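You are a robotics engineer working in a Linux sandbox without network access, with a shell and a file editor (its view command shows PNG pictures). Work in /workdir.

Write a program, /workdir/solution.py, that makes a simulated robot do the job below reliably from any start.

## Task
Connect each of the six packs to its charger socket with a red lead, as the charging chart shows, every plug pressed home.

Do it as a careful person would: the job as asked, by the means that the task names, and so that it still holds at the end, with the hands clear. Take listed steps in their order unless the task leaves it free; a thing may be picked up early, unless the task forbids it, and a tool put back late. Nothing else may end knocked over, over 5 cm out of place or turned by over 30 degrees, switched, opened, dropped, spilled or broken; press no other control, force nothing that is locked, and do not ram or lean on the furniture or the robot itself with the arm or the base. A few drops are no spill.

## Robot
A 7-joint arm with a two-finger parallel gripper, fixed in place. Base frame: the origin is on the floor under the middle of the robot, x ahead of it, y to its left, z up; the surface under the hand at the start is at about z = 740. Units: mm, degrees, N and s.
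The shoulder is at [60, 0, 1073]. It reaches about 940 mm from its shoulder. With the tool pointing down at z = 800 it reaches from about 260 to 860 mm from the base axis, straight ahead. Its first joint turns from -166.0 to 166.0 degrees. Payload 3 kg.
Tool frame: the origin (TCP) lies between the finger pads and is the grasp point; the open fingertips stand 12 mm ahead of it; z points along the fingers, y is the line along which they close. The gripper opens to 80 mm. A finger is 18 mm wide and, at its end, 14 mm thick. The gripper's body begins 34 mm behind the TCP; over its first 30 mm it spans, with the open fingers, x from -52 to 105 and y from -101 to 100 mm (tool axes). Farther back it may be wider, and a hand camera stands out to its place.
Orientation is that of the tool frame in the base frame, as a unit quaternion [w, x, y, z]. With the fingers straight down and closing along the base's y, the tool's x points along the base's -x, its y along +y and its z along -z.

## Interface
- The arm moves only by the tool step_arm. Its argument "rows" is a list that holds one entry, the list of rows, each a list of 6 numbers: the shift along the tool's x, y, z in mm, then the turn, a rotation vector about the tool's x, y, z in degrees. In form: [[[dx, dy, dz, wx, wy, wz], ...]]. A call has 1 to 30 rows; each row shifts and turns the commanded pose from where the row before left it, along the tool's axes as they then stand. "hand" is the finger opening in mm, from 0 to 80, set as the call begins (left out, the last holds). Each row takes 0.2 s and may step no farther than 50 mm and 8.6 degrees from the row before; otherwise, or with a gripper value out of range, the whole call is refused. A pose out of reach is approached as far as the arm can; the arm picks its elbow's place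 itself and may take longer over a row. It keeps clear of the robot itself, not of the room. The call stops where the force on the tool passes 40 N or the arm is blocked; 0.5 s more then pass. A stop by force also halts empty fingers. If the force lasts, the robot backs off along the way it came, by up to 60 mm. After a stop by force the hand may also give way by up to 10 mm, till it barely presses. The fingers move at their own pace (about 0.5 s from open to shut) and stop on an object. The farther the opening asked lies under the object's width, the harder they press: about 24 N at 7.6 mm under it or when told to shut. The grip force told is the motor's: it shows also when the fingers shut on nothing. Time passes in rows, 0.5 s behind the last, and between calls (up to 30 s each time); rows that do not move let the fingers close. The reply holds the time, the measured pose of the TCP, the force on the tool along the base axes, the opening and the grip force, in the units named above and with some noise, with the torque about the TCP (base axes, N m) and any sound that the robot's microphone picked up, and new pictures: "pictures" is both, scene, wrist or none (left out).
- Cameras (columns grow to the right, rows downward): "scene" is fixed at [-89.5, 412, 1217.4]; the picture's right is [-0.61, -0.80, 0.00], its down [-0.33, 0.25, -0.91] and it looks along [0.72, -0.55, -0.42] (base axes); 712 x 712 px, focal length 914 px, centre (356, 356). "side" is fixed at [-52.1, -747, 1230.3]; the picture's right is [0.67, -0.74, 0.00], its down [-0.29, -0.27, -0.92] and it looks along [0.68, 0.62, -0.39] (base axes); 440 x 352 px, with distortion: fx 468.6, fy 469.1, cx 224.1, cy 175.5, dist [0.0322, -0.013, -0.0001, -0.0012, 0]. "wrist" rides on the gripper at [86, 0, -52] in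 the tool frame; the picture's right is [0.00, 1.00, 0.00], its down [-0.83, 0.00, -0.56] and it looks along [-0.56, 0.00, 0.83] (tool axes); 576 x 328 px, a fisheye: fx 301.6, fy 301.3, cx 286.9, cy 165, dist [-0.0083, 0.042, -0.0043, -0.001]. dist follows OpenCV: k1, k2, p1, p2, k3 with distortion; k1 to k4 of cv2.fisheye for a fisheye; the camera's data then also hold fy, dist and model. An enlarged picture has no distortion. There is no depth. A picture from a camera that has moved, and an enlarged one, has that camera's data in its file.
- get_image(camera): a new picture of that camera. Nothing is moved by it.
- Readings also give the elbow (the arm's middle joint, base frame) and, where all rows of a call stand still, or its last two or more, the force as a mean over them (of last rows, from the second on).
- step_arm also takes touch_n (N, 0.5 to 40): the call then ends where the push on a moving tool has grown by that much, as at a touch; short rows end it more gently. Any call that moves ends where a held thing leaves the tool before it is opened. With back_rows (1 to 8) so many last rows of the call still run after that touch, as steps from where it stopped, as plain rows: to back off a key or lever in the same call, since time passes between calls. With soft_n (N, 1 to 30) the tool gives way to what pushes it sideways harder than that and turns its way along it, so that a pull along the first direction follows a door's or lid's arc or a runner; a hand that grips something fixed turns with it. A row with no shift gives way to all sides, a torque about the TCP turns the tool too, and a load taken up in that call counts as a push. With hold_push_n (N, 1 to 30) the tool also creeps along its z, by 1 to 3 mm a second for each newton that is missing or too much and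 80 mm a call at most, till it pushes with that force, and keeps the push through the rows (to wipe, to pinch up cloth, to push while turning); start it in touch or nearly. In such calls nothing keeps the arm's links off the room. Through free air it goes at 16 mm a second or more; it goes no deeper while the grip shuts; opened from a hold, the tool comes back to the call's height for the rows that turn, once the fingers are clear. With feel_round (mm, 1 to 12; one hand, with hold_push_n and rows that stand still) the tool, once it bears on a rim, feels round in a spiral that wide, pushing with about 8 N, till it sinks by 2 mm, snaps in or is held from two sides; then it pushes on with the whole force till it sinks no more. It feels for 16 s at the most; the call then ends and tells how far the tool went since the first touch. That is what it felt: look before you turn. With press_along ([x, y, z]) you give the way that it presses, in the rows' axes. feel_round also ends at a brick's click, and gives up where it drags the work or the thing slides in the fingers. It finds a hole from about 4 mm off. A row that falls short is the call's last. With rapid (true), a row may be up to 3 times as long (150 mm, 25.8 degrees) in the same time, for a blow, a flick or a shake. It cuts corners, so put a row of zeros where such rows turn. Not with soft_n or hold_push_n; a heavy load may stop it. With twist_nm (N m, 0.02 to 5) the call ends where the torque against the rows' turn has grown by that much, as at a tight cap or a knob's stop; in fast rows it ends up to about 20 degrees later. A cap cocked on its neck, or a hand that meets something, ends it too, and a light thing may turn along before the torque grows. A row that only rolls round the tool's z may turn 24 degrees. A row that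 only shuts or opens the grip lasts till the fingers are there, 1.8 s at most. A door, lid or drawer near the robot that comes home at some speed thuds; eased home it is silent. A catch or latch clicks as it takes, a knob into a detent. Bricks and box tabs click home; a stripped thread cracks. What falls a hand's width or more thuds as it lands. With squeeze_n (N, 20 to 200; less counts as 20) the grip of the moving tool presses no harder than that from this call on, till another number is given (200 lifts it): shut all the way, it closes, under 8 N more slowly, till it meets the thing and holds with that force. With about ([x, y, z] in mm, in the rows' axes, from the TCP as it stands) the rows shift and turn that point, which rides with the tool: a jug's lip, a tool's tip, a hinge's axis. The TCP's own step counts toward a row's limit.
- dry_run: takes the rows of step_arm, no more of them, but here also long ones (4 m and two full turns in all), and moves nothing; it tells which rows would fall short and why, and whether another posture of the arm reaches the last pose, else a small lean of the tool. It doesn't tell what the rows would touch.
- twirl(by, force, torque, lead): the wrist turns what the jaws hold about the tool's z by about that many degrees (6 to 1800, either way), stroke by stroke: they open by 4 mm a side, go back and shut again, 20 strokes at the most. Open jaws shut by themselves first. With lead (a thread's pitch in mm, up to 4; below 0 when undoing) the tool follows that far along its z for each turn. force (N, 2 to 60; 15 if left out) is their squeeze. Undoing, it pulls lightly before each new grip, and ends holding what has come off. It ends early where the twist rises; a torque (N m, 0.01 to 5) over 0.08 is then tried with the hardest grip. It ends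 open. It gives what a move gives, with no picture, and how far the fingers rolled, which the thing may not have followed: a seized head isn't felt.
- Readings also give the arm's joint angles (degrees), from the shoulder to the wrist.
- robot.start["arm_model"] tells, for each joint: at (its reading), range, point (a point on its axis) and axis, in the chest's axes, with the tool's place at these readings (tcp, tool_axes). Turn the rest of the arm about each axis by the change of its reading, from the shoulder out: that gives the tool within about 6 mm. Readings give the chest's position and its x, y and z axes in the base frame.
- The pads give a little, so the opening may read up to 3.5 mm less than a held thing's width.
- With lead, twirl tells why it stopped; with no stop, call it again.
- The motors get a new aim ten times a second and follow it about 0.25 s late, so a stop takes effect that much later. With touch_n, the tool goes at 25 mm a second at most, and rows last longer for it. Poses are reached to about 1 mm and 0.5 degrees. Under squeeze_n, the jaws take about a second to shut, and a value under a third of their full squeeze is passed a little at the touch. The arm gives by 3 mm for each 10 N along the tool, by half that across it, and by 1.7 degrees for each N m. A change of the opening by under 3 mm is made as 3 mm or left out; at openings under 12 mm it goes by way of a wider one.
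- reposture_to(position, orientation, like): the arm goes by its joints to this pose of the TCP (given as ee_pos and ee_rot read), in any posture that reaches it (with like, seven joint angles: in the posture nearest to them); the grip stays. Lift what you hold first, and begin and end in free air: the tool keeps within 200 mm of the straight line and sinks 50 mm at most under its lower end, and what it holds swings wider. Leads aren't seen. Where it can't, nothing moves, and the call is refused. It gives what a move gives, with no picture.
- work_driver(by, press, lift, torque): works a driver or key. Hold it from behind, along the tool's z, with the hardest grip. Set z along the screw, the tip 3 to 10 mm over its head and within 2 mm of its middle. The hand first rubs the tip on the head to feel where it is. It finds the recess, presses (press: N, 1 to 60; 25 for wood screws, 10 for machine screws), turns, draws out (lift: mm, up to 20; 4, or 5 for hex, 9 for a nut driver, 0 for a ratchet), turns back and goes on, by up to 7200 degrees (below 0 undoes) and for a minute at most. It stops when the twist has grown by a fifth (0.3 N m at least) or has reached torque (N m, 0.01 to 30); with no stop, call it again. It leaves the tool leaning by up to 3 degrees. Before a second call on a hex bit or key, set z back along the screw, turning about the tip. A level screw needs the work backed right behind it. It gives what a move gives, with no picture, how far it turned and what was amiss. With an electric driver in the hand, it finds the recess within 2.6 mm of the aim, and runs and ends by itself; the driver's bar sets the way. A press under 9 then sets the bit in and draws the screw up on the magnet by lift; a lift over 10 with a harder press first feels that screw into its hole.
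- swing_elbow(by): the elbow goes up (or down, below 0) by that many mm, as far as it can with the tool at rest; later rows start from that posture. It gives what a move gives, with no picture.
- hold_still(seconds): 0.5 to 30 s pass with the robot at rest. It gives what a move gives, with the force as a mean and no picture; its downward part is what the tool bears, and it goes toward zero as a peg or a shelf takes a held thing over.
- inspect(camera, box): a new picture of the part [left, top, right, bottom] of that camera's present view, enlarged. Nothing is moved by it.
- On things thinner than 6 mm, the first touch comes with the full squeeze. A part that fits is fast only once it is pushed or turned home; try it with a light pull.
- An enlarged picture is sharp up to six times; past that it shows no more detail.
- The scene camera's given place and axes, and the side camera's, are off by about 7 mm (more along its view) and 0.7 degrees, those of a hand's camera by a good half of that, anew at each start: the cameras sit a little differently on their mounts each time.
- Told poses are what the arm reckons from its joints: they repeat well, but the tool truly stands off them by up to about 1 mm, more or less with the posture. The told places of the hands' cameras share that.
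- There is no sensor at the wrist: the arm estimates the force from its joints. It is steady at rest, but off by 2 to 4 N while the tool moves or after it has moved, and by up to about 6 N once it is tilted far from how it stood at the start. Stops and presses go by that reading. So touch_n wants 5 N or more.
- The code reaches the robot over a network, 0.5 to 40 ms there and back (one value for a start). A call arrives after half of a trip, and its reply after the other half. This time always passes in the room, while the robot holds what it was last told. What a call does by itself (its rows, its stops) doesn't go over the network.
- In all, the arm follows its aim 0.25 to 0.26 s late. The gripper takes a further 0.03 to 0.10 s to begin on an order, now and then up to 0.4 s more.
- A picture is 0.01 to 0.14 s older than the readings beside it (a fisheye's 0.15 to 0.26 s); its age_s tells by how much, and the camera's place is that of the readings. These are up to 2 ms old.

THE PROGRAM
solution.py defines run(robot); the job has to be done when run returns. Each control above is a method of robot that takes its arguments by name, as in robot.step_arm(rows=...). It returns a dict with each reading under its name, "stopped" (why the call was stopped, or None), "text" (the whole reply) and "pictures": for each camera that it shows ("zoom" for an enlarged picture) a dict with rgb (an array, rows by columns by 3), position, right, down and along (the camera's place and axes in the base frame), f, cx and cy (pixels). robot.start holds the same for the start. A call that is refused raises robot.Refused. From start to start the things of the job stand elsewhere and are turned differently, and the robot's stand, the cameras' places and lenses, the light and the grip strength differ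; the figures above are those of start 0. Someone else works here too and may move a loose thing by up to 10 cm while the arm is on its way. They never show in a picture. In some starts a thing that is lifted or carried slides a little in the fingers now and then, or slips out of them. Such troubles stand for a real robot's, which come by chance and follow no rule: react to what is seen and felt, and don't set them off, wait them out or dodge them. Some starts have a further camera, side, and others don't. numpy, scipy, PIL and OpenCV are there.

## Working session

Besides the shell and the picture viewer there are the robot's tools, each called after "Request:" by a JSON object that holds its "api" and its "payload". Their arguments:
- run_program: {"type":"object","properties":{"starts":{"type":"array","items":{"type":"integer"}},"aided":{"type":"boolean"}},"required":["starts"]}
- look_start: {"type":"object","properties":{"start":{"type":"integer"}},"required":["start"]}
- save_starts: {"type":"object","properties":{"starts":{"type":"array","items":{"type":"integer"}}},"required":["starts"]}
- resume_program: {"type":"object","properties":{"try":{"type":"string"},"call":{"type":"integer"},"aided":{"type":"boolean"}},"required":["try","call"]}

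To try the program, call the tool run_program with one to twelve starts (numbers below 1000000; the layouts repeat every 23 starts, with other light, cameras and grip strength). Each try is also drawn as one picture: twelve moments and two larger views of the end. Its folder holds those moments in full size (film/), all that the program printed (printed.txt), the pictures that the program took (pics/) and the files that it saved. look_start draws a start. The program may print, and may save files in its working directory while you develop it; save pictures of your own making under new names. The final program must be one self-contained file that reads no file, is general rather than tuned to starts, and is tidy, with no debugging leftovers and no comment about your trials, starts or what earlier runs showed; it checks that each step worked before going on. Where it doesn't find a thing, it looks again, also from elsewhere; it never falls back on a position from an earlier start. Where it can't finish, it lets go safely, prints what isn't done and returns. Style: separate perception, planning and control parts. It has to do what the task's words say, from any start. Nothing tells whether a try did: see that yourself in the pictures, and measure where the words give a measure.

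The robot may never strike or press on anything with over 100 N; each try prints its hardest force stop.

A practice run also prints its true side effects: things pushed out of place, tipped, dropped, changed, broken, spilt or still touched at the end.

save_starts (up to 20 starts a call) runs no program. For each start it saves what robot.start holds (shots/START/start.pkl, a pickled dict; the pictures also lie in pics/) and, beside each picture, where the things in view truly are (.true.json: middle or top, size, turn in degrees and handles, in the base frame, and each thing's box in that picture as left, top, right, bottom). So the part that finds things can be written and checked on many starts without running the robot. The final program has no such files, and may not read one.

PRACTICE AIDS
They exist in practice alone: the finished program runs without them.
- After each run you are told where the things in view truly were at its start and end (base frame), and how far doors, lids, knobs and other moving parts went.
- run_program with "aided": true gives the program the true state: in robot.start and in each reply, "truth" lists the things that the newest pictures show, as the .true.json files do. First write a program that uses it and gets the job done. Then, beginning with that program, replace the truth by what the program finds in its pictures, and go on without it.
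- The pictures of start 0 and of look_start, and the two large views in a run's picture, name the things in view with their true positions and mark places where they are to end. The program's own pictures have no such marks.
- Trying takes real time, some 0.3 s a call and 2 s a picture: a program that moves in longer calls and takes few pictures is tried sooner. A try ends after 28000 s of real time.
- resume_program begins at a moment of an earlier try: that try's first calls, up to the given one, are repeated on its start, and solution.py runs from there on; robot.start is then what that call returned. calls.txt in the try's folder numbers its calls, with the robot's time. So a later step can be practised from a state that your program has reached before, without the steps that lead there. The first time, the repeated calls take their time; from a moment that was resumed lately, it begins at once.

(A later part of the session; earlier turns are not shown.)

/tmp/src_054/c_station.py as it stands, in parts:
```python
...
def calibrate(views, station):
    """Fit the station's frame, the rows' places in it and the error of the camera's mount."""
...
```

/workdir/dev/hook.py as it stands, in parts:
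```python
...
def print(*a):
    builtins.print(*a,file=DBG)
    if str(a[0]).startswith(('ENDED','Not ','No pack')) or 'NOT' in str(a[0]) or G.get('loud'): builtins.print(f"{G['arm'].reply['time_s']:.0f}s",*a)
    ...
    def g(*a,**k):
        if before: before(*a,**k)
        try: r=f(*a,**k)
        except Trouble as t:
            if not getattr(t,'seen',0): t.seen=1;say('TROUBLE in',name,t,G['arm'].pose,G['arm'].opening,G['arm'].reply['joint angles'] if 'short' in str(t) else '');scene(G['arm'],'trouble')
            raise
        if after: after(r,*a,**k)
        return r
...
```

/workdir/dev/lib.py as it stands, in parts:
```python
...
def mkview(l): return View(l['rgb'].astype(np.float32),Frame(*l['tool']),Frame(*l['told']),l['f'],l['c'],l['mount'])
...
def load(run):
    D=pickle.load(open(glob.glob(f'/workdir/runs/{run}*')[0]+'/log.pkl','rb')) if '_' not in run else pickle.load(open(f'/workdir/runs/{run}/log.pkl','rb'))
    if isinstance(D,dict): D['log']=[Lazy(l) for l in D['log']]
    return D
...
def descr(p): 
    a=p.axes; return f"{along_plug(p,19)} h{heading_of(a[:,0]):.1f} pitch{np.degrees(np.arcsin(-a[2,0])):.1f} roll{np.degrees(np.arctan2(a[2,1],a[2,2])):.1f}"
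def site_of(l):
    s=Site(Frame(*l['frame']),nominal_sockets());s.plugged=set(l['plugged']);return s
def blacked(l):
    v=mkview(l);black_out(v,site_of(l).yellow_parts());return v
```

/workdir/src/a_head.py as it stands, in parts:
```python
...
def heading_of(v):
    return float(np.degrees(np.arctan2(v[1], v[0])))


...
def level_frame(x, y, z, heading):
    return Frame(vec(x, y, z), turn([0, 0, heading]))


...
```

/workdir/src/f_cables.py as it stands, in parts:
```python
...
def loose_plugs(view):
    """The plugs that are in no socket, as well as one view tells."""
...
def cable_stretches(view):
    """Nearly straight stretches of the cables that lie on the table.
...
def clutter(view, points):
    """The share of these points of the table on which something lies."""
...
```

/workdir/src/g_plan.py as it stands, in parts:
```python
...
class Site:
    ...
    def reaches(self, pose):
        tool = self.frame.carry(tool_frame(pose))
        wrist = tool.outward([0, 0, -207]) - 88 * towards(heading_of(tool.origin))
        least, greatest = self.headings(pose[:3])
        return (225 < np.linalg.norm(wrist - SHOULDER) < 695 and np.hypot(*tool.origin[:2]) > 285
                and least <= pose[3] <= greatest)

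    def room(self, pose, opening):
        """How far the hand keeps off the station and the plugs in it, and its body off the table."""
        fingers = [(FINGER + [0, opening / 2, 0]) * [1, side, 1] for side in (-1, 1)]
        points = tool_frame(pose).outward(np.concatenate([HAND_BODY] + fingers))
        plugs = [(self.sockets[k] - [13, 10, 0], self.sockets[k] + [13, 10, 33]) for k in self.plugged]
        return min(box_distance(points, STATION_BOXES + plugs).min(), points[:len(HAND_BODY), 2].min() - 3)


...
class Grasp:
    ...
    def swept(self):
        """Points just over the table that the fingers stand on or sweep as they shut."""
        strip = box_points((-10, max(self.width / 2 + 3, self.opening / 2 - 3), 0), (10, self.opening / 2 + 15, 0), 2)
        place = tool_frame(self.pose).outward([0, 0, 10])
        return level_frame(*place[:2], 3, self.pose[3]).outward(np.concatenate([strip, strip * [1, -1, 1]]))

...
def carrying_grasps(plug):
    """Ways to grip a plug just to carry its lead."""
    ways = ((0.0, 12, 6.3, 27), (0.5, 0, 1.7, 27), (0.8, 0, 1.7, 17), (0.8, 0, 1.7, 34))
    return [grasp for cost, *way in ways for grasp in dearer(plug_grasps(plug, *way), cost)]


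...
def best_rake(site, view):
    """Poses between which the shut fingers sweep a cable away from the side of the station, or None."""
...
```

Request:
{"api": "run_program", "payload": {"starts": [93,95,101,102,105,106,108,111,112,113,114,84], "aided": true}}

```text
start 93: the program ran to its end; ended at 1364 s after 986 calls; force stops 3, the hardest at 40 N; side effects: none; picture: runs/056_start93/film.png
truly, at the start (base frame, mm): charging lead middle [560.0, 74.0, 748.0]; yellow plug middle [661.0, 59.0, 745.0], turned -98.0 degrees; yellow plug middle [457.0, 88.0, 745.0], turned -98.0 degrees; charging lead middle [622.0, 97.0, 743.0]; yellow plug middle [725.0, 107.0, 745.0], turned -85.0 degrees; yellow plug middle [520.0, 88.0, 745.0], turned -85.0 degrees; charging lead middle [629.0, 34.0, 757.0]; yellow plug middle [736.0, 63.0, 745.0], turned -83.0 degrees; yellow plug middle [531.0, 39.0, 745.0], turned -83.0 degrees; charging lead middle [551.0, -383.0, 751.0]; yellow plug middle [653.0, -363.0, 745.0], turned -99.0 degrees; yellow plug middle [438.0, -370.0, 747.0], turned -85.0 degrees; charging lead middle [616.0, -382.0, 743.0]; yellow plug middle [718.0, -392.0, 745.0], turned -95.0 degrees; yellow plug middle [513.0, -370.0, 745.0], turned -98.0 degrees; charging lead middle [574.0, -443.0, 743.0]
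truly, at the end (base frame, mm): charging lead middle [585.0, -160.0, 823.0]; yellow plug middle [617.0, -218.0, 802.0], turned -179.0 degrees; yellow plug middle [519.0, -118.0, 784.0], turned 1.0 degrees; charging lead middle [582.0, -63.0, 828.0]; yellow plug middle [617.0, -119.0, 802.0], turned -179.0 degrees; yellow plug middle [519.0, -18.0, 784.0], turned 0.0 degrees; charging lead middle [580.0, -64.0, 832.0]; yellow plug middle [617.0, -16.0, 802.0], turned 0.0 degrees; yellow plug middle [519.0, -68.0, 784.0], turned 0.0 degrees; charging lead middle [573.0, -130.0, 828.0]; yellow plug middle [519.0, -168.0, 784.0], turned -1.0 degrees; yellow plug middle [617.0, -68.0, 803.0], turned -180.0 degrees; charging lead middle [582.0, -227.0, 831.0]; yellow plug middle [519.0, -268.0, 784.0], turned 0.0 degrees; yellow plug middle [617.0, -168.0, 802.0], turned -180.0 degrees; charging lead middle [566.0, -237.0, 844.0]
870s Not yet: the plug would not stand upright in the fingers.
END 12 {}  p1:0.8/1 p2:0.8/1 p3:0.8/1 p4:0.8/1 p6:0.8/1 c1:0.6/6 c2:1.6/4 c3:0.6/4 c4:0.6/0 c5:0.6/1

start 95: the program ran to its end; ended at 1818 s after 1272 calls; force stops 0; side effects: none; picture: runs/056_start95/film.png
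truly, at the start (base frame, mm): charging lead middle [692.0, 113.0, 743.0]; yellow plug middle [762.0, 37.0, 745.0], turned -123.0 degrees; yellow plug middle [581.0, 140.0, 745.0], turned -120.0 degrees; charging lead middle [669.0, 202.0, 743.0]; yellow plug middle [772.0, 202.0, 745.0], turned -90.0 degrees; yellow plug middle [566.0, 202.0, 745.0], turned -90.0 degrees; charging lead middle [713.0, 289.0, 743.0]; yellow plug middle [815.0, 301.0, 745.0], turned -84.0 degrees; yellow plug middle [610.0, 278.0, 745.0], turned -84.0 degrees; charging lead middle [598.0, -237.0, 746.0]; yellow plug middle [696.0, -254.0, 745.0], turned -105.0 degrees; yellow plug middle [496.0, -201.0, 745.0], turned -105.0 degrees; charging lead middle [658.0, -258.0, 743.0]; yellow plug middle [761.0, -268.0, 745.0], turned -96.0 degrees; yellow plug middle [556.0, -248.0, 745.0], turned -96.0 degrees; charging lead middle [689.0, -319.0, 743.0]
truly, at the end (base frame, mm): charging lead middle [692.0, 113.0, 743.0]; yellow plug middle [762.0, 37.0, 745.0], turned -123.0 degrees; yellow plug middle [581.0, 140.0, 745.0], turned -120.0 degrees; charging lead middle [630.0, -59.0, 833.0]; yellow plug middle [666.0, -118.0, 802.0], turned 180.0 degrees; yellow plug middle [569.0, -18.0, 784.0], turned 1.0 degrees; charging lead middle [631.0, 42.0, 834.0]; yellow plug middle [667.0, -18.0, 802.0], turned 180.0 degrees; yellow plug middle [569.0, 82.0, 784.0], turned 0.0 degrees; charging lead middle [632.0, -23.0, 826.0]; yellow plug middle [666.0, 31.0, 802.0], turned -1.0 degrees; yellow plug middle [569.0, -68.0, 784.0], turned 179.0 degrees; charging lead middle [632.0, -126.0, 828.0]; yellow plug middle [569.0, -168.0, 784.0], turned -1.0 degrees; yellow plug middle [667.0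, -68.0, 802.0], turned 179.0 degrees; charging lead middle [623.0, -125.0, 828.0]
174s Not yet: the arm was stopped on its way (it fell short).
1078s Not yet: no loose lead is found.
1129s Not yet: no loose lead is found.
1181s Not yet: no loose lead is found.
1232s Not yet: no loose lead is found.
1284s Not yet: no loose lead is found.
1335s Not yet: no loose lead is found.
1385s Not yet: no loose lead is found.
1436s Not yet: no loose lead is found.
1488s Not yet: no loose lead is found.
1540s Not yet: no loose lead is found.
1590s Not yet: no loose lead is found.
1641s Not yet: no loose lead is found.
1691s Not yet: no loose lead is found.
1740s Not yet: no loose lead is found.
1791s Not yet: no loose lead is found.
1818s Pack 2 from the left, charger socket 1: NOT connected.
END 10 {}  p1:-0.2/0 p3:-0.2/1 p4:-0.2/1 p6:-0.2/1 c2:-0.0/3 c3:-0.0/1 c4:-0.0/1 c5:-0.0/1

start 101: the program ran to its end; ended at 1279 s after 939 calls; force stops 0; side effects: none; picture: runs/056_start101/film.png
truly, at the start (base frame, mm): charging lead middle [748.0, 78.0, 743.0]; yellow plug middle [855.0, 43.0, 745.0], turned -105.0 degrees; yellow plug middle [656.0, 97.0, 745.0], turned -104.0 degrees; charging lead middle [646.0, 146.0, 743.0]; yellow plug middle [745.0, 176.0, 745.0], turned -74.0 degrees; yellow plug middle [548.0, 115.0, 745.0], turned -72.0 degrees; charging lead middle [812.0, 195.0, 743.0]; yellow plug middle [905.0, 153.0, 745.0], turned -115.0 degrees; yellow plug middle [717.0, 235.0, 745.0], turned -112.0 degrees; charging lead middle [780.0, -274.0, 744.0]; yellow plug middle [873.0, -239.0, 745.0], turned -83.0 degrees; yellow plug middle [669.0, -263.0, 745.0], turned -83.0 degrees; charging lead middle [748.0, -341.0, 743.0];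 yellow plug middle [851.0, -341.0, 745.0], turned -90.0 degrees; yellow plug middle [645.0, -342.0, 745.0], turned -90.0 degrees; charging lead middle [745.0, -395.0, 743.0]
truly, at the end (base frame, mm): charging lead middle [674.0, -19.0, 836.0]; yellow plug middle [619.0, 32.0, 784.0], turned -179.0 degrees; yellow plug middle [716.0, -68.0, 802.0], turned 0.0 degrees; charging lead middle [681.0, -112.0, 830.0]; yellow plug middle [716.0, -169.0, 802.0], turned -179.0 degrees; yellow plug middle [619.0, -68.0, 784.0], turned 1.0 degrees; charging lead middle [668.0, -6.0, 841.0]; yellow plug middle [717.0, 32.0, 802.0], turned -1.0 degrees; yellow plug middle [619.0, -18.0, 784.0], turned -1.0 degrees; charging lead middle [674.0, -166.0, 822.0]; yellow plug middle [619.0, -218.0, 784.0], turned 0.0 degrees; yellow plug middle [717.0, -118.0, 802.0], turned -180.0 degrees; charging lead middle [681.0, -78.0, 841.0]; yellow plug middle [620.0, -118.0, 784.0], turned -1.0 degrees; yellow plug middle [717.0, -18.0, 802.0], turned 179.0 degrees; charging lead middle [666.0, -184.0, 844.0]
END 12 {}  p1:0.4/1 p2:0.4/1 p3:0.4/1 p4:0.4/3 p6:0.4/1 c1:0.4/0 c2:0.4/0 c3:0.4/0 c4:0.4/2 c5:0.4/3

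start 102: the program ran to its end; ended at 1944 s after 1415 calls; force stops 1, the hardest at 40 N; side effects: none; picture: runs/056_start102/film.png
truly, at the start (base frame, mm): charging lead middle [380.0, 453.0, 746.0]; yellow plug middle [457.0, 522.0, 745.0], turned -48.0 degrees; yellow plug middle [304.0, 384.0, 745.0], turned -48.0 degrees; charging lead middle [457.0, 507.0, 750.0]; yellow plug middle [537.0, 565.0, 745.0], turned -46.0 degrees; yellow plug middle [388.0, 423.0, 745.0], turned -46.0 degrees; charging lead middle [338.0, 563.0, 743.0]; yellow plug middle [392.0, 651.0, 745.0], turned -31.0 degrees; yellow plug middle [285.0, 475.0, 745.0], turned -31.0 degrees; charging lead middle [738.0, 259.0, 744.0]; yellow plug middle [820.0, 328.0, 745.0], turned -49.0 degrees; yellow plug middle [664.0, 193.0, 745.0], turned -49.0 degrees; charging lead middle [743.0, 196.0, 743.0]; yellow plug middle [819.0, 266.0, 745.0], turned -47.0 degrees; yellow plug middle [667.0, 127.0, 745.0], turned -47.0 degrees; charging lead middle [687.0, 111.0, 747.0]
truly, at the end (base frame, mm): charging lead middle [563.0, 334.0, 820.0]; yellow plug middle [625.0, 317.0, 802.0], turned -135.0 degrees; yellow plug middle [486.0, 319.0, 784.0], turned 47.0 degrees; charging lead middle [542.0, 362.0, 827.0]; yellow plug middle [521.0, 284.0, 784.0], turned -136.0 degrees; yellow plug middle [520.0, 423.0, 802.0], turned -134.0 degrees; charging lead middle [488.0, 404.0, 829.0]; yellow plug middle [555.0, 388.0, 802.0], turned -134.0 degrees; yellow plug middle [415.0, 390.0, 784.0], turned 46.0 degrees; charging lead middle [486.0, 402.0, 833.0]; yellow plug middle [484.0, 459.0, 802.0], turned 45.0 degrees; yellow plug middle [451.0, 354.0,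 784.0], turned -135.0 degrees; charging lead middle [603.0, 269.0, 844.0]; yellow plug middle [557.0, 248.0, 784.0], turned 45.0 degrees; yellow plug middle [661.0, 282.0, 802.0], turned 46.0 degrees; charging lead middle [608.0, 288.0, 831.0]
382s Not yet: the fingers did not shut on what they were meant to.
427s Not yet: the fingers did not shut on what they were meant to.
461s Not yet: the fingers did not shut on what they were meant to.
496s Not yet: the fingers did not shut on what they were meant to.
531s Not yet: the fingers did not shut on what they were meant to.
566s Not yet: the fingers did not shut on what they were meant to.
646s Not yet: the fingers did not shut on what they were meant to.
716s Not yet: the fingers came down on something.
952s Not yet: the fingers did not shut on what they were meant to.
1007s Not yet: the plug has slipped out of the fingers.
END 12 {}  p1:0.2/1 p2:0.2/0 p3:0.2/1 p4:0.2/2 p5:0.2/1 c1:0.3/1 c2:0.3/2 c3:0.3/0 c5:0.3/1 c6:0.3/0

start 105: the program ran to its end; ended at 66 s after 40 calls; force stops 0; side effects: none; picture: runs/056_start105/film.png
truly, at the start (base frame, mm): charging lead middle [330.0, 556.0, 743.0]; yellow plug middle [401.0, 630.0, 745.0], turned -44.0 degrees; yellow plug middle [259.0, 481.0, 745.0], turned -44.0 degrees; charging lead middle [327.0, 681.0, 757.0]; yellow plug middle [426.0, 711.0, 745.0], turned -71.0 degrees; yellow plug middle [228.0, 648.0, 746.0], turned -73.0 degrees; charging lead middle [252.0, 650.0, 743.0]; yellow plug middle [340.0, 704.0, 745.0], turned -58.0 degrees; yellow plug middle [164.0, 596.0, 745.0], turned -58.0 degrees; charging lead middle [615.0, 233.0, 745.0]; yellow plug middle [673.0, 319.0, 746.0], turned -33.0 degrees; yellow plug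 middle [555.0, 149.0, 745.0], turned -37.0 degrees; charging lead middle [665.0, 260.0, 745.0]; yellow plug middle [734.0, 339.0, 745.0], turned -44.0 degrees; yellow plug middle [603.0, 178.0, 746.0], turned -36.0 degrees; charging lead middle [748.0, 242.0, 743.0]
truly, at the end (base frame, mm): charging lead middle [330.0, 556.0, 743.0]; yellow plug middle [401.0, 630.0, 745.0], turned -44.0 degrees; yellow plug middle [259.0, 481.0, 745.0], turned -44.0 degrees; charging lead middle [327.0, 681.0, 757.0]; yellow plug middle [426.0, 711.0, 745.0], turned -71.0 degrees; yellow plug middle [228.0, 648.0, 746.0], turned -73.0 degrees; charging lead middle [252.0, 650.0, 743.0]; yellow plug middle [340.0, 704.0, 745.0], turned -58.0 degrees; yellow plug middle [164.0, 596.0, 745.0], turned -58.0 degrees; charging lead middle [615.0, 233.0, 745.0]; yellow plug middle [673.0, 319.0, 746.0], turned -33.0 degrees; yellow plug middle [555.0, 149.0, 745.0], turned -37.0 degrees; charging lead middle [665.0, 260.0, 745.0]; yellow plug middle [734.0, 339.0, 745.0], turned -44.0 degrees; yellow plug middle [603.0, 178.0, 746.0], turned -36.0 degrees; charging lead middle [748.0, 242.0, 743.0]
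64s No pack is connected: the sockets could not be measured.

start 106: the program ran to its end; ended at 1880 s after 1352 calls; force stops 4, the hardest at 40 N; side effects: none; picture: runs/056_start106/film.png
truly, at the start (base frame, mm): charging lead middle [639.0, -8.0, 745.0]; yellow plug middle [742.0, -10.0, 745.0], turned -90.0 degrees; yellow plug middle [536.0, -9.0, 745.0], turned -90.0 degrees; charging lead middle [613.0, 50.0, 743.0]; yellow plug middle [718.0, 61.0, 745.0], turned -82.0 degrees; yellow plug middle [509.0, 38.0, 745.0], turned -81.0 degrees; charging lead middle [644.0, 137.0, 743.0]; yellow plug middle [747.0, 160.0, 745.0], turned -75.0 degrees; yellow plug middle [541.0, 115.0, 745.0], turned -76.0 degrees; charging lead middle [680.0, -357.0, 746.0]; yellow plug middle [764.0, -312.0, 745.0], turned -74.0 degrees; yellow plug middle [565.0, -366.0, 745.0], turned -75.0 degrees; charging lead middle [687.0, -390.0, 743.0]; yellow plug middle [784.0, -356.0, 745.0], turned -71.0 degrees; yellow plug middle [590.0, -424.0, 745.0], turned -71.0 degrees; charging lead middle [708.0, -482.0, 743.0]
truly, at the end (base frame, mm): charging lead middle [632.0, -209.0, 827.0]; yellow plug middle [666.0, -267.0, 802.0], turned -179.0 degrees; yellow plug middle [569.0, -168.0, 784.0], turned 1.0 degrees; charging lead middle [634.0, -109.0, 825.0]; yellow plug middle [667.0, -168.0, 802.0], turned -179.0 degrees; yellow plug middle [569.0, -68.0, 784.0], turned 0.0 degrees; charging lead middle [624.0, -113.0, 826.0]; yellow plug middle [667.0, -68.0, 802.0], turned 0.0 degrees; yellow plug middle [569.0, -118.0, 784.0], turned -1.0 degrees; charging lead middle [680.0, -357.0, 746.0]; yellow plug middle [764.0, -312.0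, 745.0], turned -74.0 degrees; yellow plug middle [565.0, -366.0, 745.0], turned -75.0 degrees; charging lead middle [631.0, -177.0, 833.0]; yellow plug middle [569.0, -218.0, 784.0], turned -1.0 degrees; yellow plug middle [667.0, -118.0, 802.0], turned 180.0 degrees; charging lead middle [631.0, -277.0, 832.0]
1148s Not yet: no loose lead is found.
1195s Not yet: no loose lead is found.
1242s Not yet: no loose lead is found.
1289s Not yet: no loose lead is found.
1336s Not yet: no loose lead is found.
1384s Not yet: no loose lead is found.
1431s Not yet: no loose lead is found.
1477s Not yet: no loose lead is found.
1523s Not yet: no loose lead is found.
1570s Not yet: no loose lead is found.
1616s Not yet: no loose lead is found.
1662s Not yet: no loose lead is found.
1710s Not yet: no loose lead is found.
1758s Not yet: no loose lead is found.
1806s Not yet: no loose lead is found.
1852s Not yet: no loose lead is found.
1880s Pack 5 from the left, charger socket 6: NOT connected.
END 10 {}  p1:1.4/1 p2:1.4/0 p3:1.4/1 p4:1.4/1 c1:1.3/1 c2:1.3/1 c3:1.3/1 c5:1.3/2

start 108: the program ran to its end; ended at 1550 s after 1157 calls; force stops 1, the hardest at 40 N; side effects: none; picture: runs/056_start108/film.png
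truly, at the start (base frame, mm): charging lead middle [326.0, 638.0, 746.0]; yellow plug middle [417.0, 664.0, 745.0], turned -62.0 degrees; yellow plug middle [236.0, 565.0, 745.0], turned -61.0 degrees; charging lead middle [259.0, 674.0, 743.0]; yellow plug middle [334.0, 745.0, 745.0], turned -46.0 degrees; yellow plug middle [185.0, 603.0, 745.0], turned -46.0 degrees; charging lead middle [178.0, 682.0, 743.0]; yellow plug middle [249.0, 756.0, 745.0], turned -44.0 degrees; yellow plug middle [107.0, 607.0, 745.0], turned -44.0 degrees; charging lead middle [605.0, 429.0, 753.0]; yellow plug middle [684.0, 504.0, 745.0], turned -43.0 degrees; yellow plug middle [544.0, 353.0, 745.0], turned -43.0 degrees; charging lead middle [600.0, 360.0, 743.0]; yellow plug middle [658.0, 443.0, 745.0], turned -37.0 degrees; yellow plug middle [535.0, 278.0, 745.0], turned -37.0 degrees; charging lead middle [643.0, 306.0, 743.0]
truly, at the end (base frame, mm): charging lead middle [392.0, 497.0, 825.0]; yellow plug middle [380.0, 425.0, 784.0], turned -135.0 degrees; yellow plug middle [379.0, 564.0, 802.0], turned 45.0 degrees; charging lead middle [420.0, 474.0, 825.0]; yellow plug middle [484.0, 458.0, 802.0], turned -134.0 degrees; yellow plug middle [345.0, 460.0, 784.0], turned 46.0 degrees; charging lead middle [349.0, 544.0, 827.0]; yellow plug middle [413.0, 529.0, 802.0], turned -135.0 degrees; yellow plug middle [274.0, 531.0, 784.0], turned 46.0 degrees; charging lead middle [434.0, 429.0, 824.0]; yellow plug middle [449.0, 494.0, 802.0], turned -135.0 degrees; yellow plug middle [449.0, 356.0, 784.0], turned -135.0 degrees; charging lead middle [460.0, 416.0, 842.0]; yellow plug middle [415.0, 390.0, 784.0], turned 45.0 degrees; yellow plug middle [519.0,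 423.0, 802.0], turned 45.0 degrees; charging lead middle [342.0, 543.0, 837.0]
500s Not yet: the fingers came down on something.
END 12 {}  p1:-0.0/1 p3:-0.0/1 p4:-0.0/1 p5:-0.0/1 p6:-0.0/6 c2:-0.1/4 c3:-0.1/1 c4:-0.1/1 c5:-0.1/1 c6:-0.1/0

start 111: the program ran to its end; ended at 2072 s after 1517 calls; force stops 2, the hardest at 40 N; side effects: none; picture: runs/056_start111/film.png
truly, at the start (base frame, mm): charging lead middle [638.0, 33.0, 743.0]; yellow plug middle [734.0, 3.0, 745.0], turned -100.0 degrees; yellow plug middle [531.0, 40.0, 745.0], turned -100.0 degrees; charging lead middle [552.0, 90.0, 743.0]; yellow plug middle [647.0, 125.0, 745.0], turned -68.0 degrees; yellow plug middle [457.0, 48.0, 745.0], turned -68.0 degrees; charging lead middle [689.0, 153.0, 754.0]; yellow plug middle [793.0, 154.0, 745.0], turned -92.0 degrees; yellow plug middle [587.0, 159.0, 745.0], turned -92.0 degrees; charging lead middle [610.0, -337.0, 743.0]; yellow plug middle [713.0, -355.0, 745.0], turned -119.0 degrees; yellow plug middle [501.0, -323.0, 745.0], turned -86.0 degrees; charging lead middle [631.0, -385.0, 743.0]; yellow plug middle [734.0, -390.0, 745.0], turned -93.0 degrees; yellow plug middle [528.0, -380.0, 745.0], turned -93.0 degrees; charging lead middle [619.0, -464.0, 743.0]
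truly, at the end (base frame, mm): charging lead middle [558.0, -64.0, 812.0]; yellow plug middle [519.0, -20.0, 784.0], turned -180.0 degrees; yellow plug middle [614.0, -115.0, 803.0], turned 1.0 degrees; charging lead middle [580.0, -163.0, 829.0]; yellow plug middle [616.0, -218.0, 802.0], turned -179.0 degrees; yellow plug middle [519.0, -118.0, 784.0], turned 2.0 degrees; charging lead middle [466.0, -107.0, 807.0]; yellow plug middle [464.0, -125.0, 765.0], turned -171.0 degrees; yellow plug middle [519.0, -68.0, 784.0], turned 180.0 degrees; charging lead middle [574.0, -220.0, 827.0]; yellow plug middle [519.0, -268.0, 784.0], turned 0.0 degrees; yellow plug middle [617.0, -168.0, 802.0], turned -180.0 degrees; charging lead middle [576.0, -131.0, 841.0]; yellow plug middle [520.0, -168.0, 784.0], turned -1.0 degrees; yellow plug middle [616.0, -68.0, 802.0], turned -180.0 degrees; charging lead middle [566.0, -236.0, 844.0]
543s Not yet: the fingers came down on something.
689s Not yet: the arm was stopped on its way (it fell short).
1681s Not yet: the fingers came down on something.
1714s Not yet: the fingers came down on something.
1882s Not yet: the fingers did not shut on what they were meant to.
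2072s Pack 1 from the left, charger socket 3: connected, but a plug is NOT seen to be home.
2072s Pack 2 from the left, charger socket 1: NOT connected.
END 11 {8: array([-4. ,  4.5,  1.5])}  p1:0.2/7 p2:0.2/0 p3:0.2/1 p4:0.2/2 p6:0.2/0 c2:0.3/1 c3:1.3/12 c4:0.3/0 c5:0.3/2

start 112: the program ran to its end; ended at 1259 s after 908 calls; force stops 0; side effects: none; picture: runs/056_start112/film.png
truly, at the start (base frame, mm): charging lead middle [703.0, 227.0, 743.0]; yellow plug middle [802.0, 255.0, 745.0], turned -74.0 degrees; yellow plug middle [604.0, 198.0, 745.0], turned -74.0 degrees; charging lead middle [569.0, 234.0, 743.0]; yellow plug middle [665.0, 270.0, 745.0], turned -69.0 degrees; yellow plug middle [472.0, 198.0, 745.0], turned -70.0 degrees; charging lead middle [626.0, 336.0, 743.0]; yellow plug middle [725.0, 365.0, 745.0], turned -73.0 degrees; yellow plug middle [527.0, 306.0, 745.0], turned -73.0 degrees; charging lead middle [637.0, -166.0, 743.0]; yellow plug middle [730.0, -129.0, 745.0], turned -76.0 degrees; yellow plug middle [530.0, -179.0, 745.0], turned -76.0 degrees; charging lead middle [608.0, -223.0, 743.0]; yellow plug middle [710.0, -215.0, 745.0], turned -85.0 degrees; yellow plug middle [505.0, -231.0, 745.0], turned -85.0 degrees; charging lead middle [625.0, -307.0, 743.0]
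truly, at the end (base frame, mm): charging lead middle [585.0, 92.0, 826.0]; yellow plug middle [616.0, 32.0, 802.0], turned 180.0 degrees; yellow plug middle [519.0, 132.0, 784.0], turned 1.0 degrees; charging lead middle [582.0, -10.0, 828.0]; yellow plug middle [616.0, -68.0, 802.0], turned -180.0 degrees; yellow plug middle [519.0, 32.0, 784.0], turned 1.0 degrees; charging lead middle [572.0, 90.0, 827.0]; yellow plug middle [617.0, 132.0, 802.0], turned -1.0 degrees; yellow plug middle [519.0, 82.0, 784.0], turned -1.0 degrees; charging lead middle [569.0, -75.0, 840.0]; yellow plug middle [519.0, -118.0, 784.0], turned -1.0 degrees; yellow plug middle [616.0, -18.0, 802.0], turned -179.0 degrees; charging lead middle [581.0, 23.0, 833.0]; yellow plug middle [519.0, -18.0, 784.0], turned 0.0 degrees; yellow plug middle [617.0, 82.0, 802.0], turned -180.0 degrees; charging lead middle [567.0, -86.0, 844.0]
933s Not yet: the fingers did not shut on what they were meant to.
END 12 {}  p1:-0.1/1 p2:-0.1/0 p3:-0.1/1 p4:-0.1/1 p6:-0.1/1 c1:0.1/1 c2:0.1/0 c3:0.1/0 c4:0.1/1 c5:0.1/1

start 113: the program ran to its end; ended at 1652 s after 1221 calls; force stops 2, the hardest at 40 N; side effects: none; picture: runs/056_start113/film.png
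truly, at the start (base frame, mm): charging lead middle [635.0, 82.0, 743.0]; yellow plug middle [730.0, 55.0, 745.0], turned -97.0 degrees; yellow plug middle [526.0, 81.0, 745.0], turned -97.0 degrees; charging lead middle [611.0, 154.0, 743.0]; yellow plug middle [714.0, 148.0, 745.0], turned -93.0 degrees; yellow plug middle [508.0, 159.0, 745.0], turned -93.0 degrees; charging lead middle [521.0, 199.0, 746.0]; yellow plug middle [624.0, 210.0, 745.0], turned -84.0 degrees; yellow plug middle [419.0, 188.0, 745.0], turned -84.0 degrees; charging lead middle [569.0, -287.0, 746.0]; yellow plug middle [674.0, -288.0, 745.0], turned -92.0 degrees; yellow plug middle [465.0, -287.0, 745.0], turned -91.0 degrees; charging lead middle [615.0, -325.0, 746.0]; yellow plug middle [718.0, -331.0, 746.0], turned -93.0 degrees; yellow plug middle [512.0, -320.0, 745.0], turned -92.0 degrees; charging lead middle [624.0, -398.0, 743.0]
truly, at the end (base frame, mm): charging lead middle [556.0, -125.0, 836.0]; yellow plug middle [520.0, -69.0, 784.0], turned -178.0 degrees; yellow plug middle [615.0, -167.0, 803.0], turned 178.0 degrees; charging lead middle [567.0, -2.0, 843.0]; yellow plug middle [617.0, 32.0, 802.0], turned 0.0 degrees; yellow plug middle [519.0, -18.0, 784.0], turned 0.0 degrees; charging lead middle [582.0, -8.0, 835.0]; yellow plug middle [616.0, -68.0, 802.0], turned -180.0 degrees; yellow plug middle [520.0, 32.0, 784.0], turned 1.0 degrees; charging lead middle [585.0, -77.0, 825.0]; yellow plug middle [616.0, -18.0, 802.0], turned -1.0 degrees; yellow plug middle [519.0, -118.0, 784.0], turned 179.0 degrees; charging lead middle [585.0, -176.0, 822.0]; yellow plug middle [519.0, -218.0, 784.0], turned -2.0 degrees; yellow plug middle [617.0, -118.0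, 802.0], turned -179.0 degrees; charging lead middle [567.0, -186.0, 844.0]
1068s Not yet: the plug in the hand is not seen clearly.
1108s Not yet: the fingers did not shut on what they were meant to.
END 12 {}  p1:0.6/2 p2:0.6/1 p3:0.6/3 p4:0.6/1 p6:0.6/1 c1:0.4/0 c2:0.4/1 c3:0.4/0 c4:0.4/0 c5:1.4/4

start 114: the program ran to its end; ended at 1306 s after 963 calls; force stops 0; side effects: none; picture: runs/056_start114/film.png
truly, at the start (base frame, mm): charging lead middle [660.0, -5.0, 743.0]; yellow plug middle [760.0, -10.0, 745.0], turned -89.0 degrees; yellow plug middle [554.0, -15.0, 745.0], turned -89.0 degrees; charging lead middle [670.0, 48.0, 743.0]; yellow plug middle [773.0, 52.0, 745.0], turned -88.0 degrees; yellow plug middle [567.0, 45.0, 745.0], turned -88.0 degrees; charging lead middle [694.0, 135.0, 743.0]; yellow plug middle [797.0, 135.0, 745.0], turned -90.0 degrees; yellow plug middle [591.0, 136.0, 745.0], turned -90.0 degrees; charging lead middle [606.0, -394.0, 745.0]; yellow plug middle [705.0, -402.0, 745.0], turned -91.0 degrees; yellow plug middle [504.0, -375.0, 745.0], turned -102.0 degrees; charging lead middle [634.0, -441.0, 745.0]; yellow plug middle [737.0, -435.0, 746.0], turned -87.0 degrees; yellow plug middle [530.0, -448.0, 745.0], turned -88.0 degrees; charging lead middle [687.0, -462.0, 745.0]
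truly, at the end (base frame, mm): charging lead middle [630.0, -107.0, 836.0]; yellow plug middle [569.0, -68.0, 784.0], turned -179.0 degrees; yellow plug middle [666.0, -168.0, 802.0], turned 1.0 degrees; charging lead middle [619.0, -104.0, 842.0]; yellow plug middle [667.0, -68.0, 802.0], turned 0.0 degrees; yellow plug middle [569.0, -118.0, 784.0], turned 0.0 degrees; charging lead middle [632.0, -277.0, 828.0]; yellow plug middle [667.0, -318.0, 802.0], turned -180.0 degrees; yellow plug middle [569.0, -268.0, 784.0], turned 0.0 degrees; charging lead middle [633.0, -177.0, 826.0]; yellow plug middle [666.0, -118.0, 802.0], turned -1.0 degrees; yellow plug middle [569.0, -218.0, 784.0], turned 179.0 degrees; charging lead middle [633.0, -276.0, 825.0]; yellow plug middle [569.0, -318.0, 784.0], turned -1.0 degrees; yellow plug middle [667.0, -218.0, 802.0], turned 179.0 degrees; charging lead middle [632.0, -211.0, 833.0]
END 12 {}  p1:0.4/1 p2:0.4/1 p4:0.4/1 p5:0.4/0 p6:0.4/1 c1:0.3/0 c2:0.3/1 c3:0.3/1 c4:0.3/1 c6:0.3/0

start 84: the program ran to its end; ended at 1778 s after 1254 calls; force stops 0; side effects: none; picture: runs/056_start84/film.png
truly, at the start (base frame, mm): charging lead middle [603.0, 138.0, 743.0]; yellow plug middle [699.0, 120.0, 745.0], turned -93.0 degrees; yellow plug middle [494.0, 132.0, 745.0], turned -93.0 degrees; charging lead middle [550.0, 210.0, 743.0]; yellow plug middle [651.0, 226.0, 745.0], turned -81.0 degrees; yellow plug middle [448.0, 195.0, 745.0], turned -81.0 degrees; charging lead middle [576.0, 283.0, 743.0]; yellow plug middle [678.0, 285.0, 745.0], turned -89.0 degrees; yellow plug middle [472.0, 280.0, 745.0], turned -89.0 degrees; charging lead middle [533.0, -257.0, 747.0]; yellow plug middle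 [635.0, -246.0, 745.0], turned -84.0 degrees; yellow plug middle [430.0, -266.0, 745.0], turned -84.0 degrees; charging lead middle [648.0, -280.0, 751.0]; yellow plug middle [751.0, -285.0, 745.0], turned -93.0 degrees; yellow plug middle [545.0, -274.0, 745.0], turned -93.0 degrees; charging lead middle [614.0, -347.0, 743.0]
truly, at the end (base frame, mm): charging lead middle [573.0, 31.0, 829.0]; yellow plug middle [520.0, 82.0, 784.0], turned -179.0 degrees; yellow plug middle [616.0, -19.0, 802.0], turned 0.0 degrees; charging lead middle [582.0, -59.0, 830.0]; yellow plug middle [616.0, -118.0, 802.0], turned -179.0 degrees; yellow plug middle [519.0, -18.0, 784.0], turned 1.0 degrees; charging lead middle [576.0, 283.0, 743.0]; yellow plug middle [678.0, 285.0, 745.0], turned -89.0 degrees; yellow plug middle [472.0, 280.0, 745.0], turned -89.0 degrees; charging lead middle [474.0, -82.0, 800.0]; yellow plug middle [480.0, -105.0, 753.0], turned 67.0 degrees; yellow plug middle [519.0, -68.0, 785.0], turned -2.0 degrees; charging lead middle [648.0, -280.0, 751.0]; yellow plug middle [751.0, -285.0, 745.0], turned -93.0 degrees; yellow plug middle [545.0, -274.0, 745.0], turned -93.0 degrees; charging lead middle [614.0, -347.0, 743.0]
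68s Not yet: a place that has to be looked at is out of reach.
256s Not yet: the fingers did not shut on what they were meant to.
330s Not yet: the plug would not stand upright in the fingers.
417s Not yet: the fingers did not shut on what they were meant to.
496s Not yet: the fingers did not shut on what they were meant to.
532s Not yet: the fingers did not shut on what they were meant to.
828s Not yet: the fingers came down on something.
1116s Not yet: the fingers did not shut on what they were meant to.
1194s Not yet: a place that has to be looked at is out of reach.
1382s Not yet: no lead could be laid out.
1410s Not yet: the fingers did not shut on what they were meant to.
1705s Not yet: the arm was stopped on its way (it fell short).
1746s Not yet: the fingers came down on something.
1778s Pack 2 from the left, charger socket 1: NOT connected.
1778s Pack 4 from the left, charger socket 2: NOT connected.
1778s Pack 5 from the left, charger socket 6: NOT connected.
1778s Pack 6 from the left, charger socket 4: NOT connected.
END 5 {}  p1:0.3/2 p3:0.3/1 p4:1.3/1 c3:0.3/3 c5:0.3/0
```

```bash
cd /workdir
python3 - <<'E'
exec(open('/workdir/dev/lib.py').read())
for run in ('056_start95','056_start106'):
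    print([(round(l['t'])) for l in load(run)['log'] if l['tag']=='fetch_lead'][:40])
E
python3 dev/show2.py 4 330 056_start95:fetch_lead:t1088,1110 056_start106:fetch_lead:t1160,1180 056_start105:measure_site:0,1,2,3,4,5 056_start105:find_site:0; sed -n 40,103p src/c_station.py
```

```text
[287, 473, 657, 850, 1038, 1044, 1049, 1055, 1059, 1066, 1070, 1078, 1089, 1096, 1100, 1106, 1111, 1117, 1122, 1129, 1140, 1147, 1152, 1158, 1162, 1169, 1173, 1181, 1192, 1199, 1203, 1209, 1214, 1220, 1225, 1232, 1244, 1250, 1255, 1261]
[226, 421, 619, 901, 1112, 1117, 1122, 1127, 1131, 1136, 1141, 1148, 1159, 1164, 1169, 1174, 1178, 1183, 1188, 1195, 1206, 1211, 1216, 1221, 1225, 1230, 1235, 1242, 1253, 1258, 1263, 1268, 1272, 1277, 1282, 1289, 1300, 1305, 1310, 1315]
    colours = view.colours(points)
    warm = colours[..., 0] - colours[..., 2]
    profiles = warm[:, abs(grid) < 2.5].mean(1), warm[abs(grid) < 5].mean(0)
    middle = []
    for profile, size in zip(profiles, SOCKET_RIM):
        slope = ndimage.gaussian_filter1d(profile, 3, order=1)
        apart = round(size * 5)
        shifts = np.nonzero(abs(grid) <= reach)[0]
        centre = shifts[np.argmax(np.minimum(-slope[shifts - apart], slope[shifts + apart]))]
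        edges = []
        for side in (-1, 1):
            window = slice(centre + side * apart - 10, centre + side * apart + 11)
            weight = np.clip(side * slope[window], 0, None) ** 2
            if weight.max() < 1:
                return None
            edges.append(weight @ grid[window] / weight.sum())
        if abs(edges[1] - edges[0] - size) > 0.7:
            return None
        middle.append(np.mean(edges))
    return view.project(place + axes[:, :2] @ middle)


def seen_empty(views, place):
    """Whether the bare rim of a socket shows in at least two of these views."""
    return sum(measure_socket(view, place, np.eye(3), 1.5) is not None for view in views) >= 2


def calibrate(views, station):
    """Fit the station's frame, the rows' places in it and the error of the camera's mount."""
    def unpack(x):
        frame = station.carry(level_frame(*x[6:10]))
        sockets = nominal_sockets()
        middle = sockets[6:].mean(0)
        sockets[6:] = level_frame(*(middle + x[10:13]), x[13]).outward(sockets[6:] - middle)
        return x[:6], frame, sockets

    def misses(x, seen):
        mount, frame, sockets = unpack(x)
        places = frame.outward(sockets)
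        out = [x[:3] / 30, x[3:6] / 3, x[10:14] / 3]
        for view, numbers, pixels in seen:
            distance = np.linalg.norm(places[numbers] - view.camera().origin, axis=1, keepdims=True)
            out.append(((view.project(places[numbers], mount) - pixels) * distance / view.focal).ravel())
        return np.concatenate(out)

    x = np.r_[views[0].mount, np.zeros(8)]
    for reach in (4.5, 4.5, 3, 1.5):
        mount, frame, sockets = unpack(x)
        seen = []
        for view in views:
            view.mount = mount
            found = {k: measure_socket(view, place, frame.axes, reach)
                     for k, place in enumerate(frame.outward(sockets))}
            numbers = [k for k in found if found[k] is not None]
            if numbers:
                seen.append((view, numbers, np.array([found[k] for k in numbers])))
        if not seen:
            return None
        fit = least_squares(misses, x, args=(seen,), loss="soft_l1", f_scale=0.3)
        x = fit.x
    if sum(len(numbers) >= 3 for _, numbers, _ in seen) < len(views) - 1 or np.median(abs(fit.fun)) > 0.5:
        return None
    return unpack(x)
```

View /workdir/v/a.png

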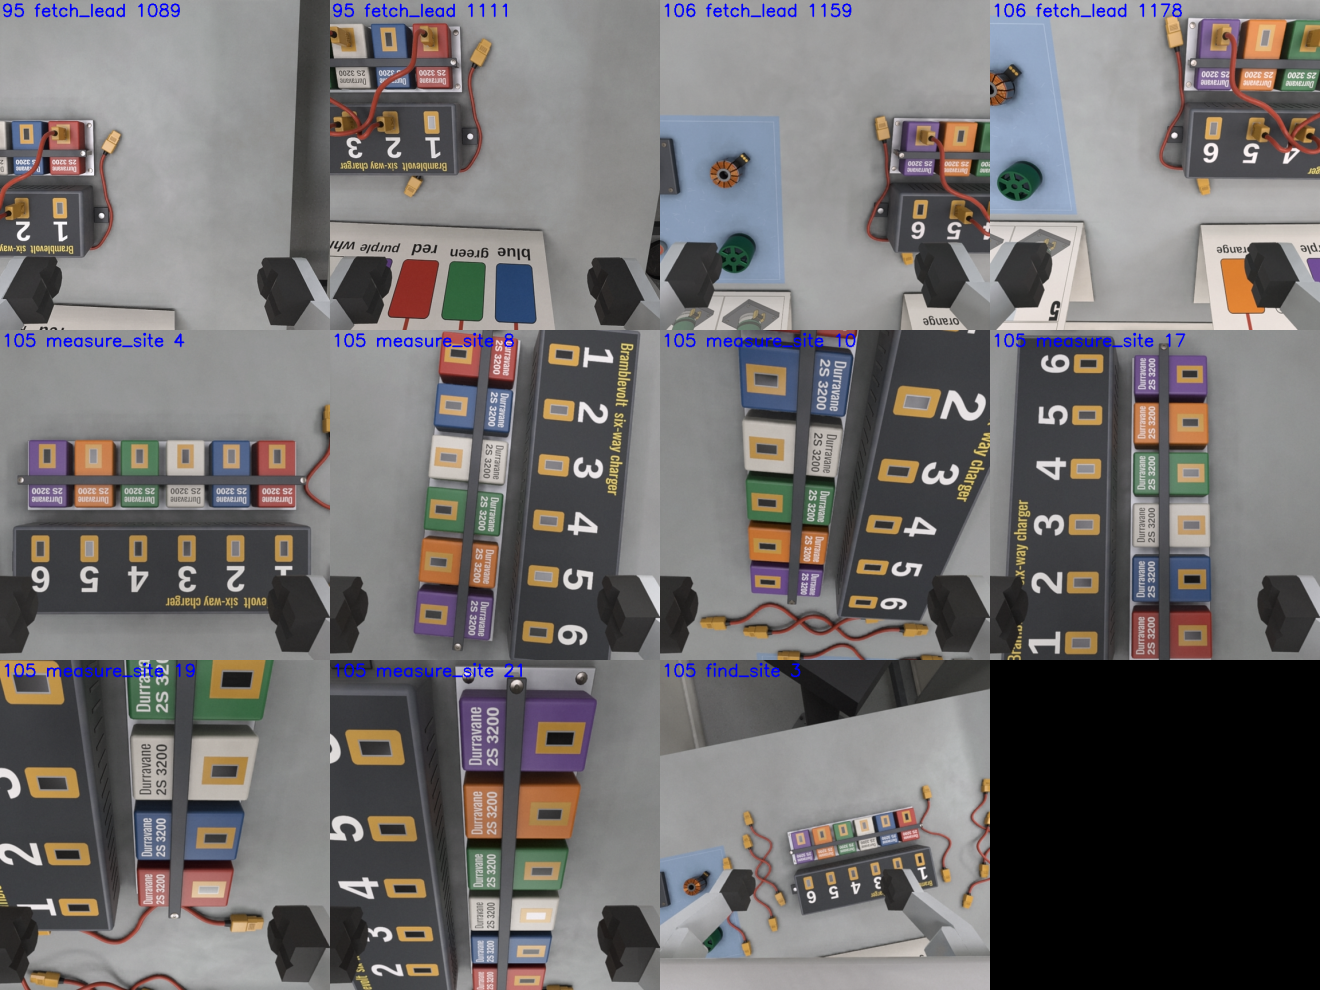

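```bash
cd /workdir; python3 - <<'E'
exec(open('/workdir/dev/lib.py').read())
L=[l for l in load('056_start105')['log'] if l['tag']=='measure_site']
src=open('src/c_station.py').read().replace("        x = fit.x\n","        x = fit.x\n        print(reach,[len(n) for _,n,_ in seen],x,np.median(abs(fit.fun)).round(2))\n")
exec(src)
for i in range(0,18,6):
    print(calibrate([mkview(l) for l in L[i:i+6]],level_frame(0,0,0,0)) is not None)
print(L[0]['frame'][0],heading_of(L[0]['frame'][1][:,0]))
E
python3 - <<'E'
exec(open('/workdir/dev/lib.py').read())
for run,ts in (('056_start95',(1089,1100,1111)),('056_start106',(1159,1169,1178))):
  for t in ts:
    l=min([l for l in load(run)['log'] if l['tag']=='fetch_lead'],key=lambda l:abs(l['t']-t));v=blacked(l);s=site_of(l)
    P=loose_plugs(v);print(run,t,[descr(p) for p in P])
    for p in P:
        G=[g for g in carrying_grasps(p) if s.reaches(g.pose)];G.sort(key=lambda g:-s.room(g.pose,g.opening))
        print('   ',len(G),[(np.round(g.pose),round(s.room(g.pose,g.opening),1),round(clutter(v,g.swept()),3)) for g in G[:2]])
    S=cable_stretches(v);print('  stretches',[(int(a[0]),int(a[1]),round(b)%180) for a,b,_ in S],best_rake(s,v))
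E
```

```text
4.5 [12] [ 0.02  0.   -0.03 -0.33  0.14 -0.21  1.28  2.32 -1.98 -0.21  0.    0.04  0.08  0.02] 0.02
4.5 [12] [ 0.02  0.   -0.03 -0.32  0.15 -0.21  1.23  2.3  -1.96 -0.21 -0.02  0.05  0.08  0.03] 0.02
3 [12] [ 0.02  0.   -0.03 -0.35  0.15 -0.23  1.19  2.46 -1.99 -0.21 -0.02  0.03  0.09  0.02] 0.02
1.5 [12] [ 0.02  0.   -0.03 -0.33  0.15 -0.22  1.2   2.34 -1.98 -0.2  -0.03  0.04  0.08  0.02] 0.02
False
4.5 [12] [ 0.02 -0.   -0.03 -0.34  0.17 -0.22  1.29  2.4  -2.14 -0.15 -0.01  0.01  0.1   0.01] 0.01
4.5 [12] [ 0.02 -0.   -0.02 -0.33  0.18 -0.21  1.23  2.3  -2.12 -0.15 -0.03  0.02  0.1   0.02] 0.01
3 [12] [ 0.02 -0.   -0.02 -0.33  0.18 -0.21  1.25  2.34 -2.13 -0.15 -0.02  0.02  0.1   0.02] 0.01
1.5 [12] [ 0.02 -0.   -0.02 -0.32  0.19 -0.21  1.22  2.28 -2.11 -0.15 -0.03  0.03  0.1   0.02] 0.01
False
4.5 [12] [ 0.01 -0.   -0.02 -0.33  0.15 -0.21  1.37  2.17 -2.14 -0.13 -0.02  0.03  0.09  0.  ] 0.01
4.5 [12] [ 0.01 -0.   -0.02 -0.33  0.15 -0.21  1.44  2.16 -2.12 -0.12 -0.04  0.01  0.08  0.  ] 0.01
3 [12] [ 0.01 -0.   -0.01 -0.33  0.14 -0.21  1.45  2.16 -2.12 -0.12 -0.04  0.02  0.08  0.01] 0.01
1.5 [12] [ 0.02 -0.   -0.02 -0.33  0.15 -0.21  1.42  2.17 -2.1  -0.13 -0.04  0.02  0.08  0.01] 0.01
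False
[431.   362.69 740.  ] 45.18828084559859
056_start95 1089 ['[ 12.43 182.29   5.  ] h149.8 pitch-0.0 roll0.0']
    26 [(array([ 11., 183.,  12., 132.,   0.,   0.]), np.float64(-3.6), 0.01), (array([ 11., 183.,  12., 138.,   0.,   0.]), np.float64(-4.4), 0.0)]
  stretches [(38, 168, 165), (49, 167, 0), (60, 168, 9), (71, 170, 9), (82, 172, 8), (94, 174, 14), (101, 176, 17), (112, 179, 12), (122, 180, 179), (134, 178, 168), (146, 174, 154), (155, 169, 148), (164, 162, 135)] None
056_start95 1100 ['[ 12.93 181.94   5.  ] h150.2 pitch-0.0 roll0.0']
    20 [(array([ 11., 183.,  12., 138.,   0.,   0.]), np.float64(-4.9), 0.0), (array([ 20., 178.,  12., 162.,   0.,   0.]), np.float64(-5.6), 0.0)]
  stretches [(42, 167, 168), (52, 167, 5), (62, 168, 10), (72, 170, 10), (82, 171, 9), (94, 174, 14), (104, 177, 17), (116, 179, 9), (125, 180, 174)] None
056_start95 1111 ['[ 12.1  182.32   5.  ] h149.6 pitch-0.0 roll0.0']
    24 [(array([ 10., 183.,  12., 138.,   0.,   0.]), np.float64(-4.3), 0.0), (array([ 19., 178.,  12., 162.,   0.,   0.]), np.float64(-5.2), 0.0)]
  stretches [(37, 169, 164), (48, 167, 0), (60, 168, 9), (70, 170, 9), (81, 171, 8), (92, 173, 13), (100, 175, 18), (113, 179, 12), (124, 180, 175), (142, 176, 161), (151, 171, 150), (160, 165, 143), (166, 160, 130)] None
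056_start106 1159 ['[  -3.64 -172.76    5.  ] h-164.2 pitch-0.0 roll0.0']
    23 [(array([  -5., -173.,   12.,  214.,    0.,    0.]), np.float64(-3.6), 0.01), (array([   4., -171.,   12.,  184.,    0.,    0.]), np.float64(-5.1), 0.0)]
  stretches [(77, -157, 176), (90, -160, 159), (153, -182, 1), (164, -178, 45), (169, -170, 68)] None
056_start106 1169 []
  stretches [] None
056_start106 1178 ['[  -3.65 -173.42    5.  ] h-164.9 pitch-0.0 roll0.0']
    20 [(array([  11., -169.,   12.,  195.,    0.,    0.]), np.float64(-5.2), 0.0), (array([   4., -171.,   12.,  183.,    0.,    0.]), np.float64(-5.4), 0.0)]
  stretches [(78, -158, 176), (88, -161, 158), (97, -165, 151), (142, -183, 164), (152, -184, 3), (160, -182, 32), (165, -177, 56), (170, -167, 78)] None
```

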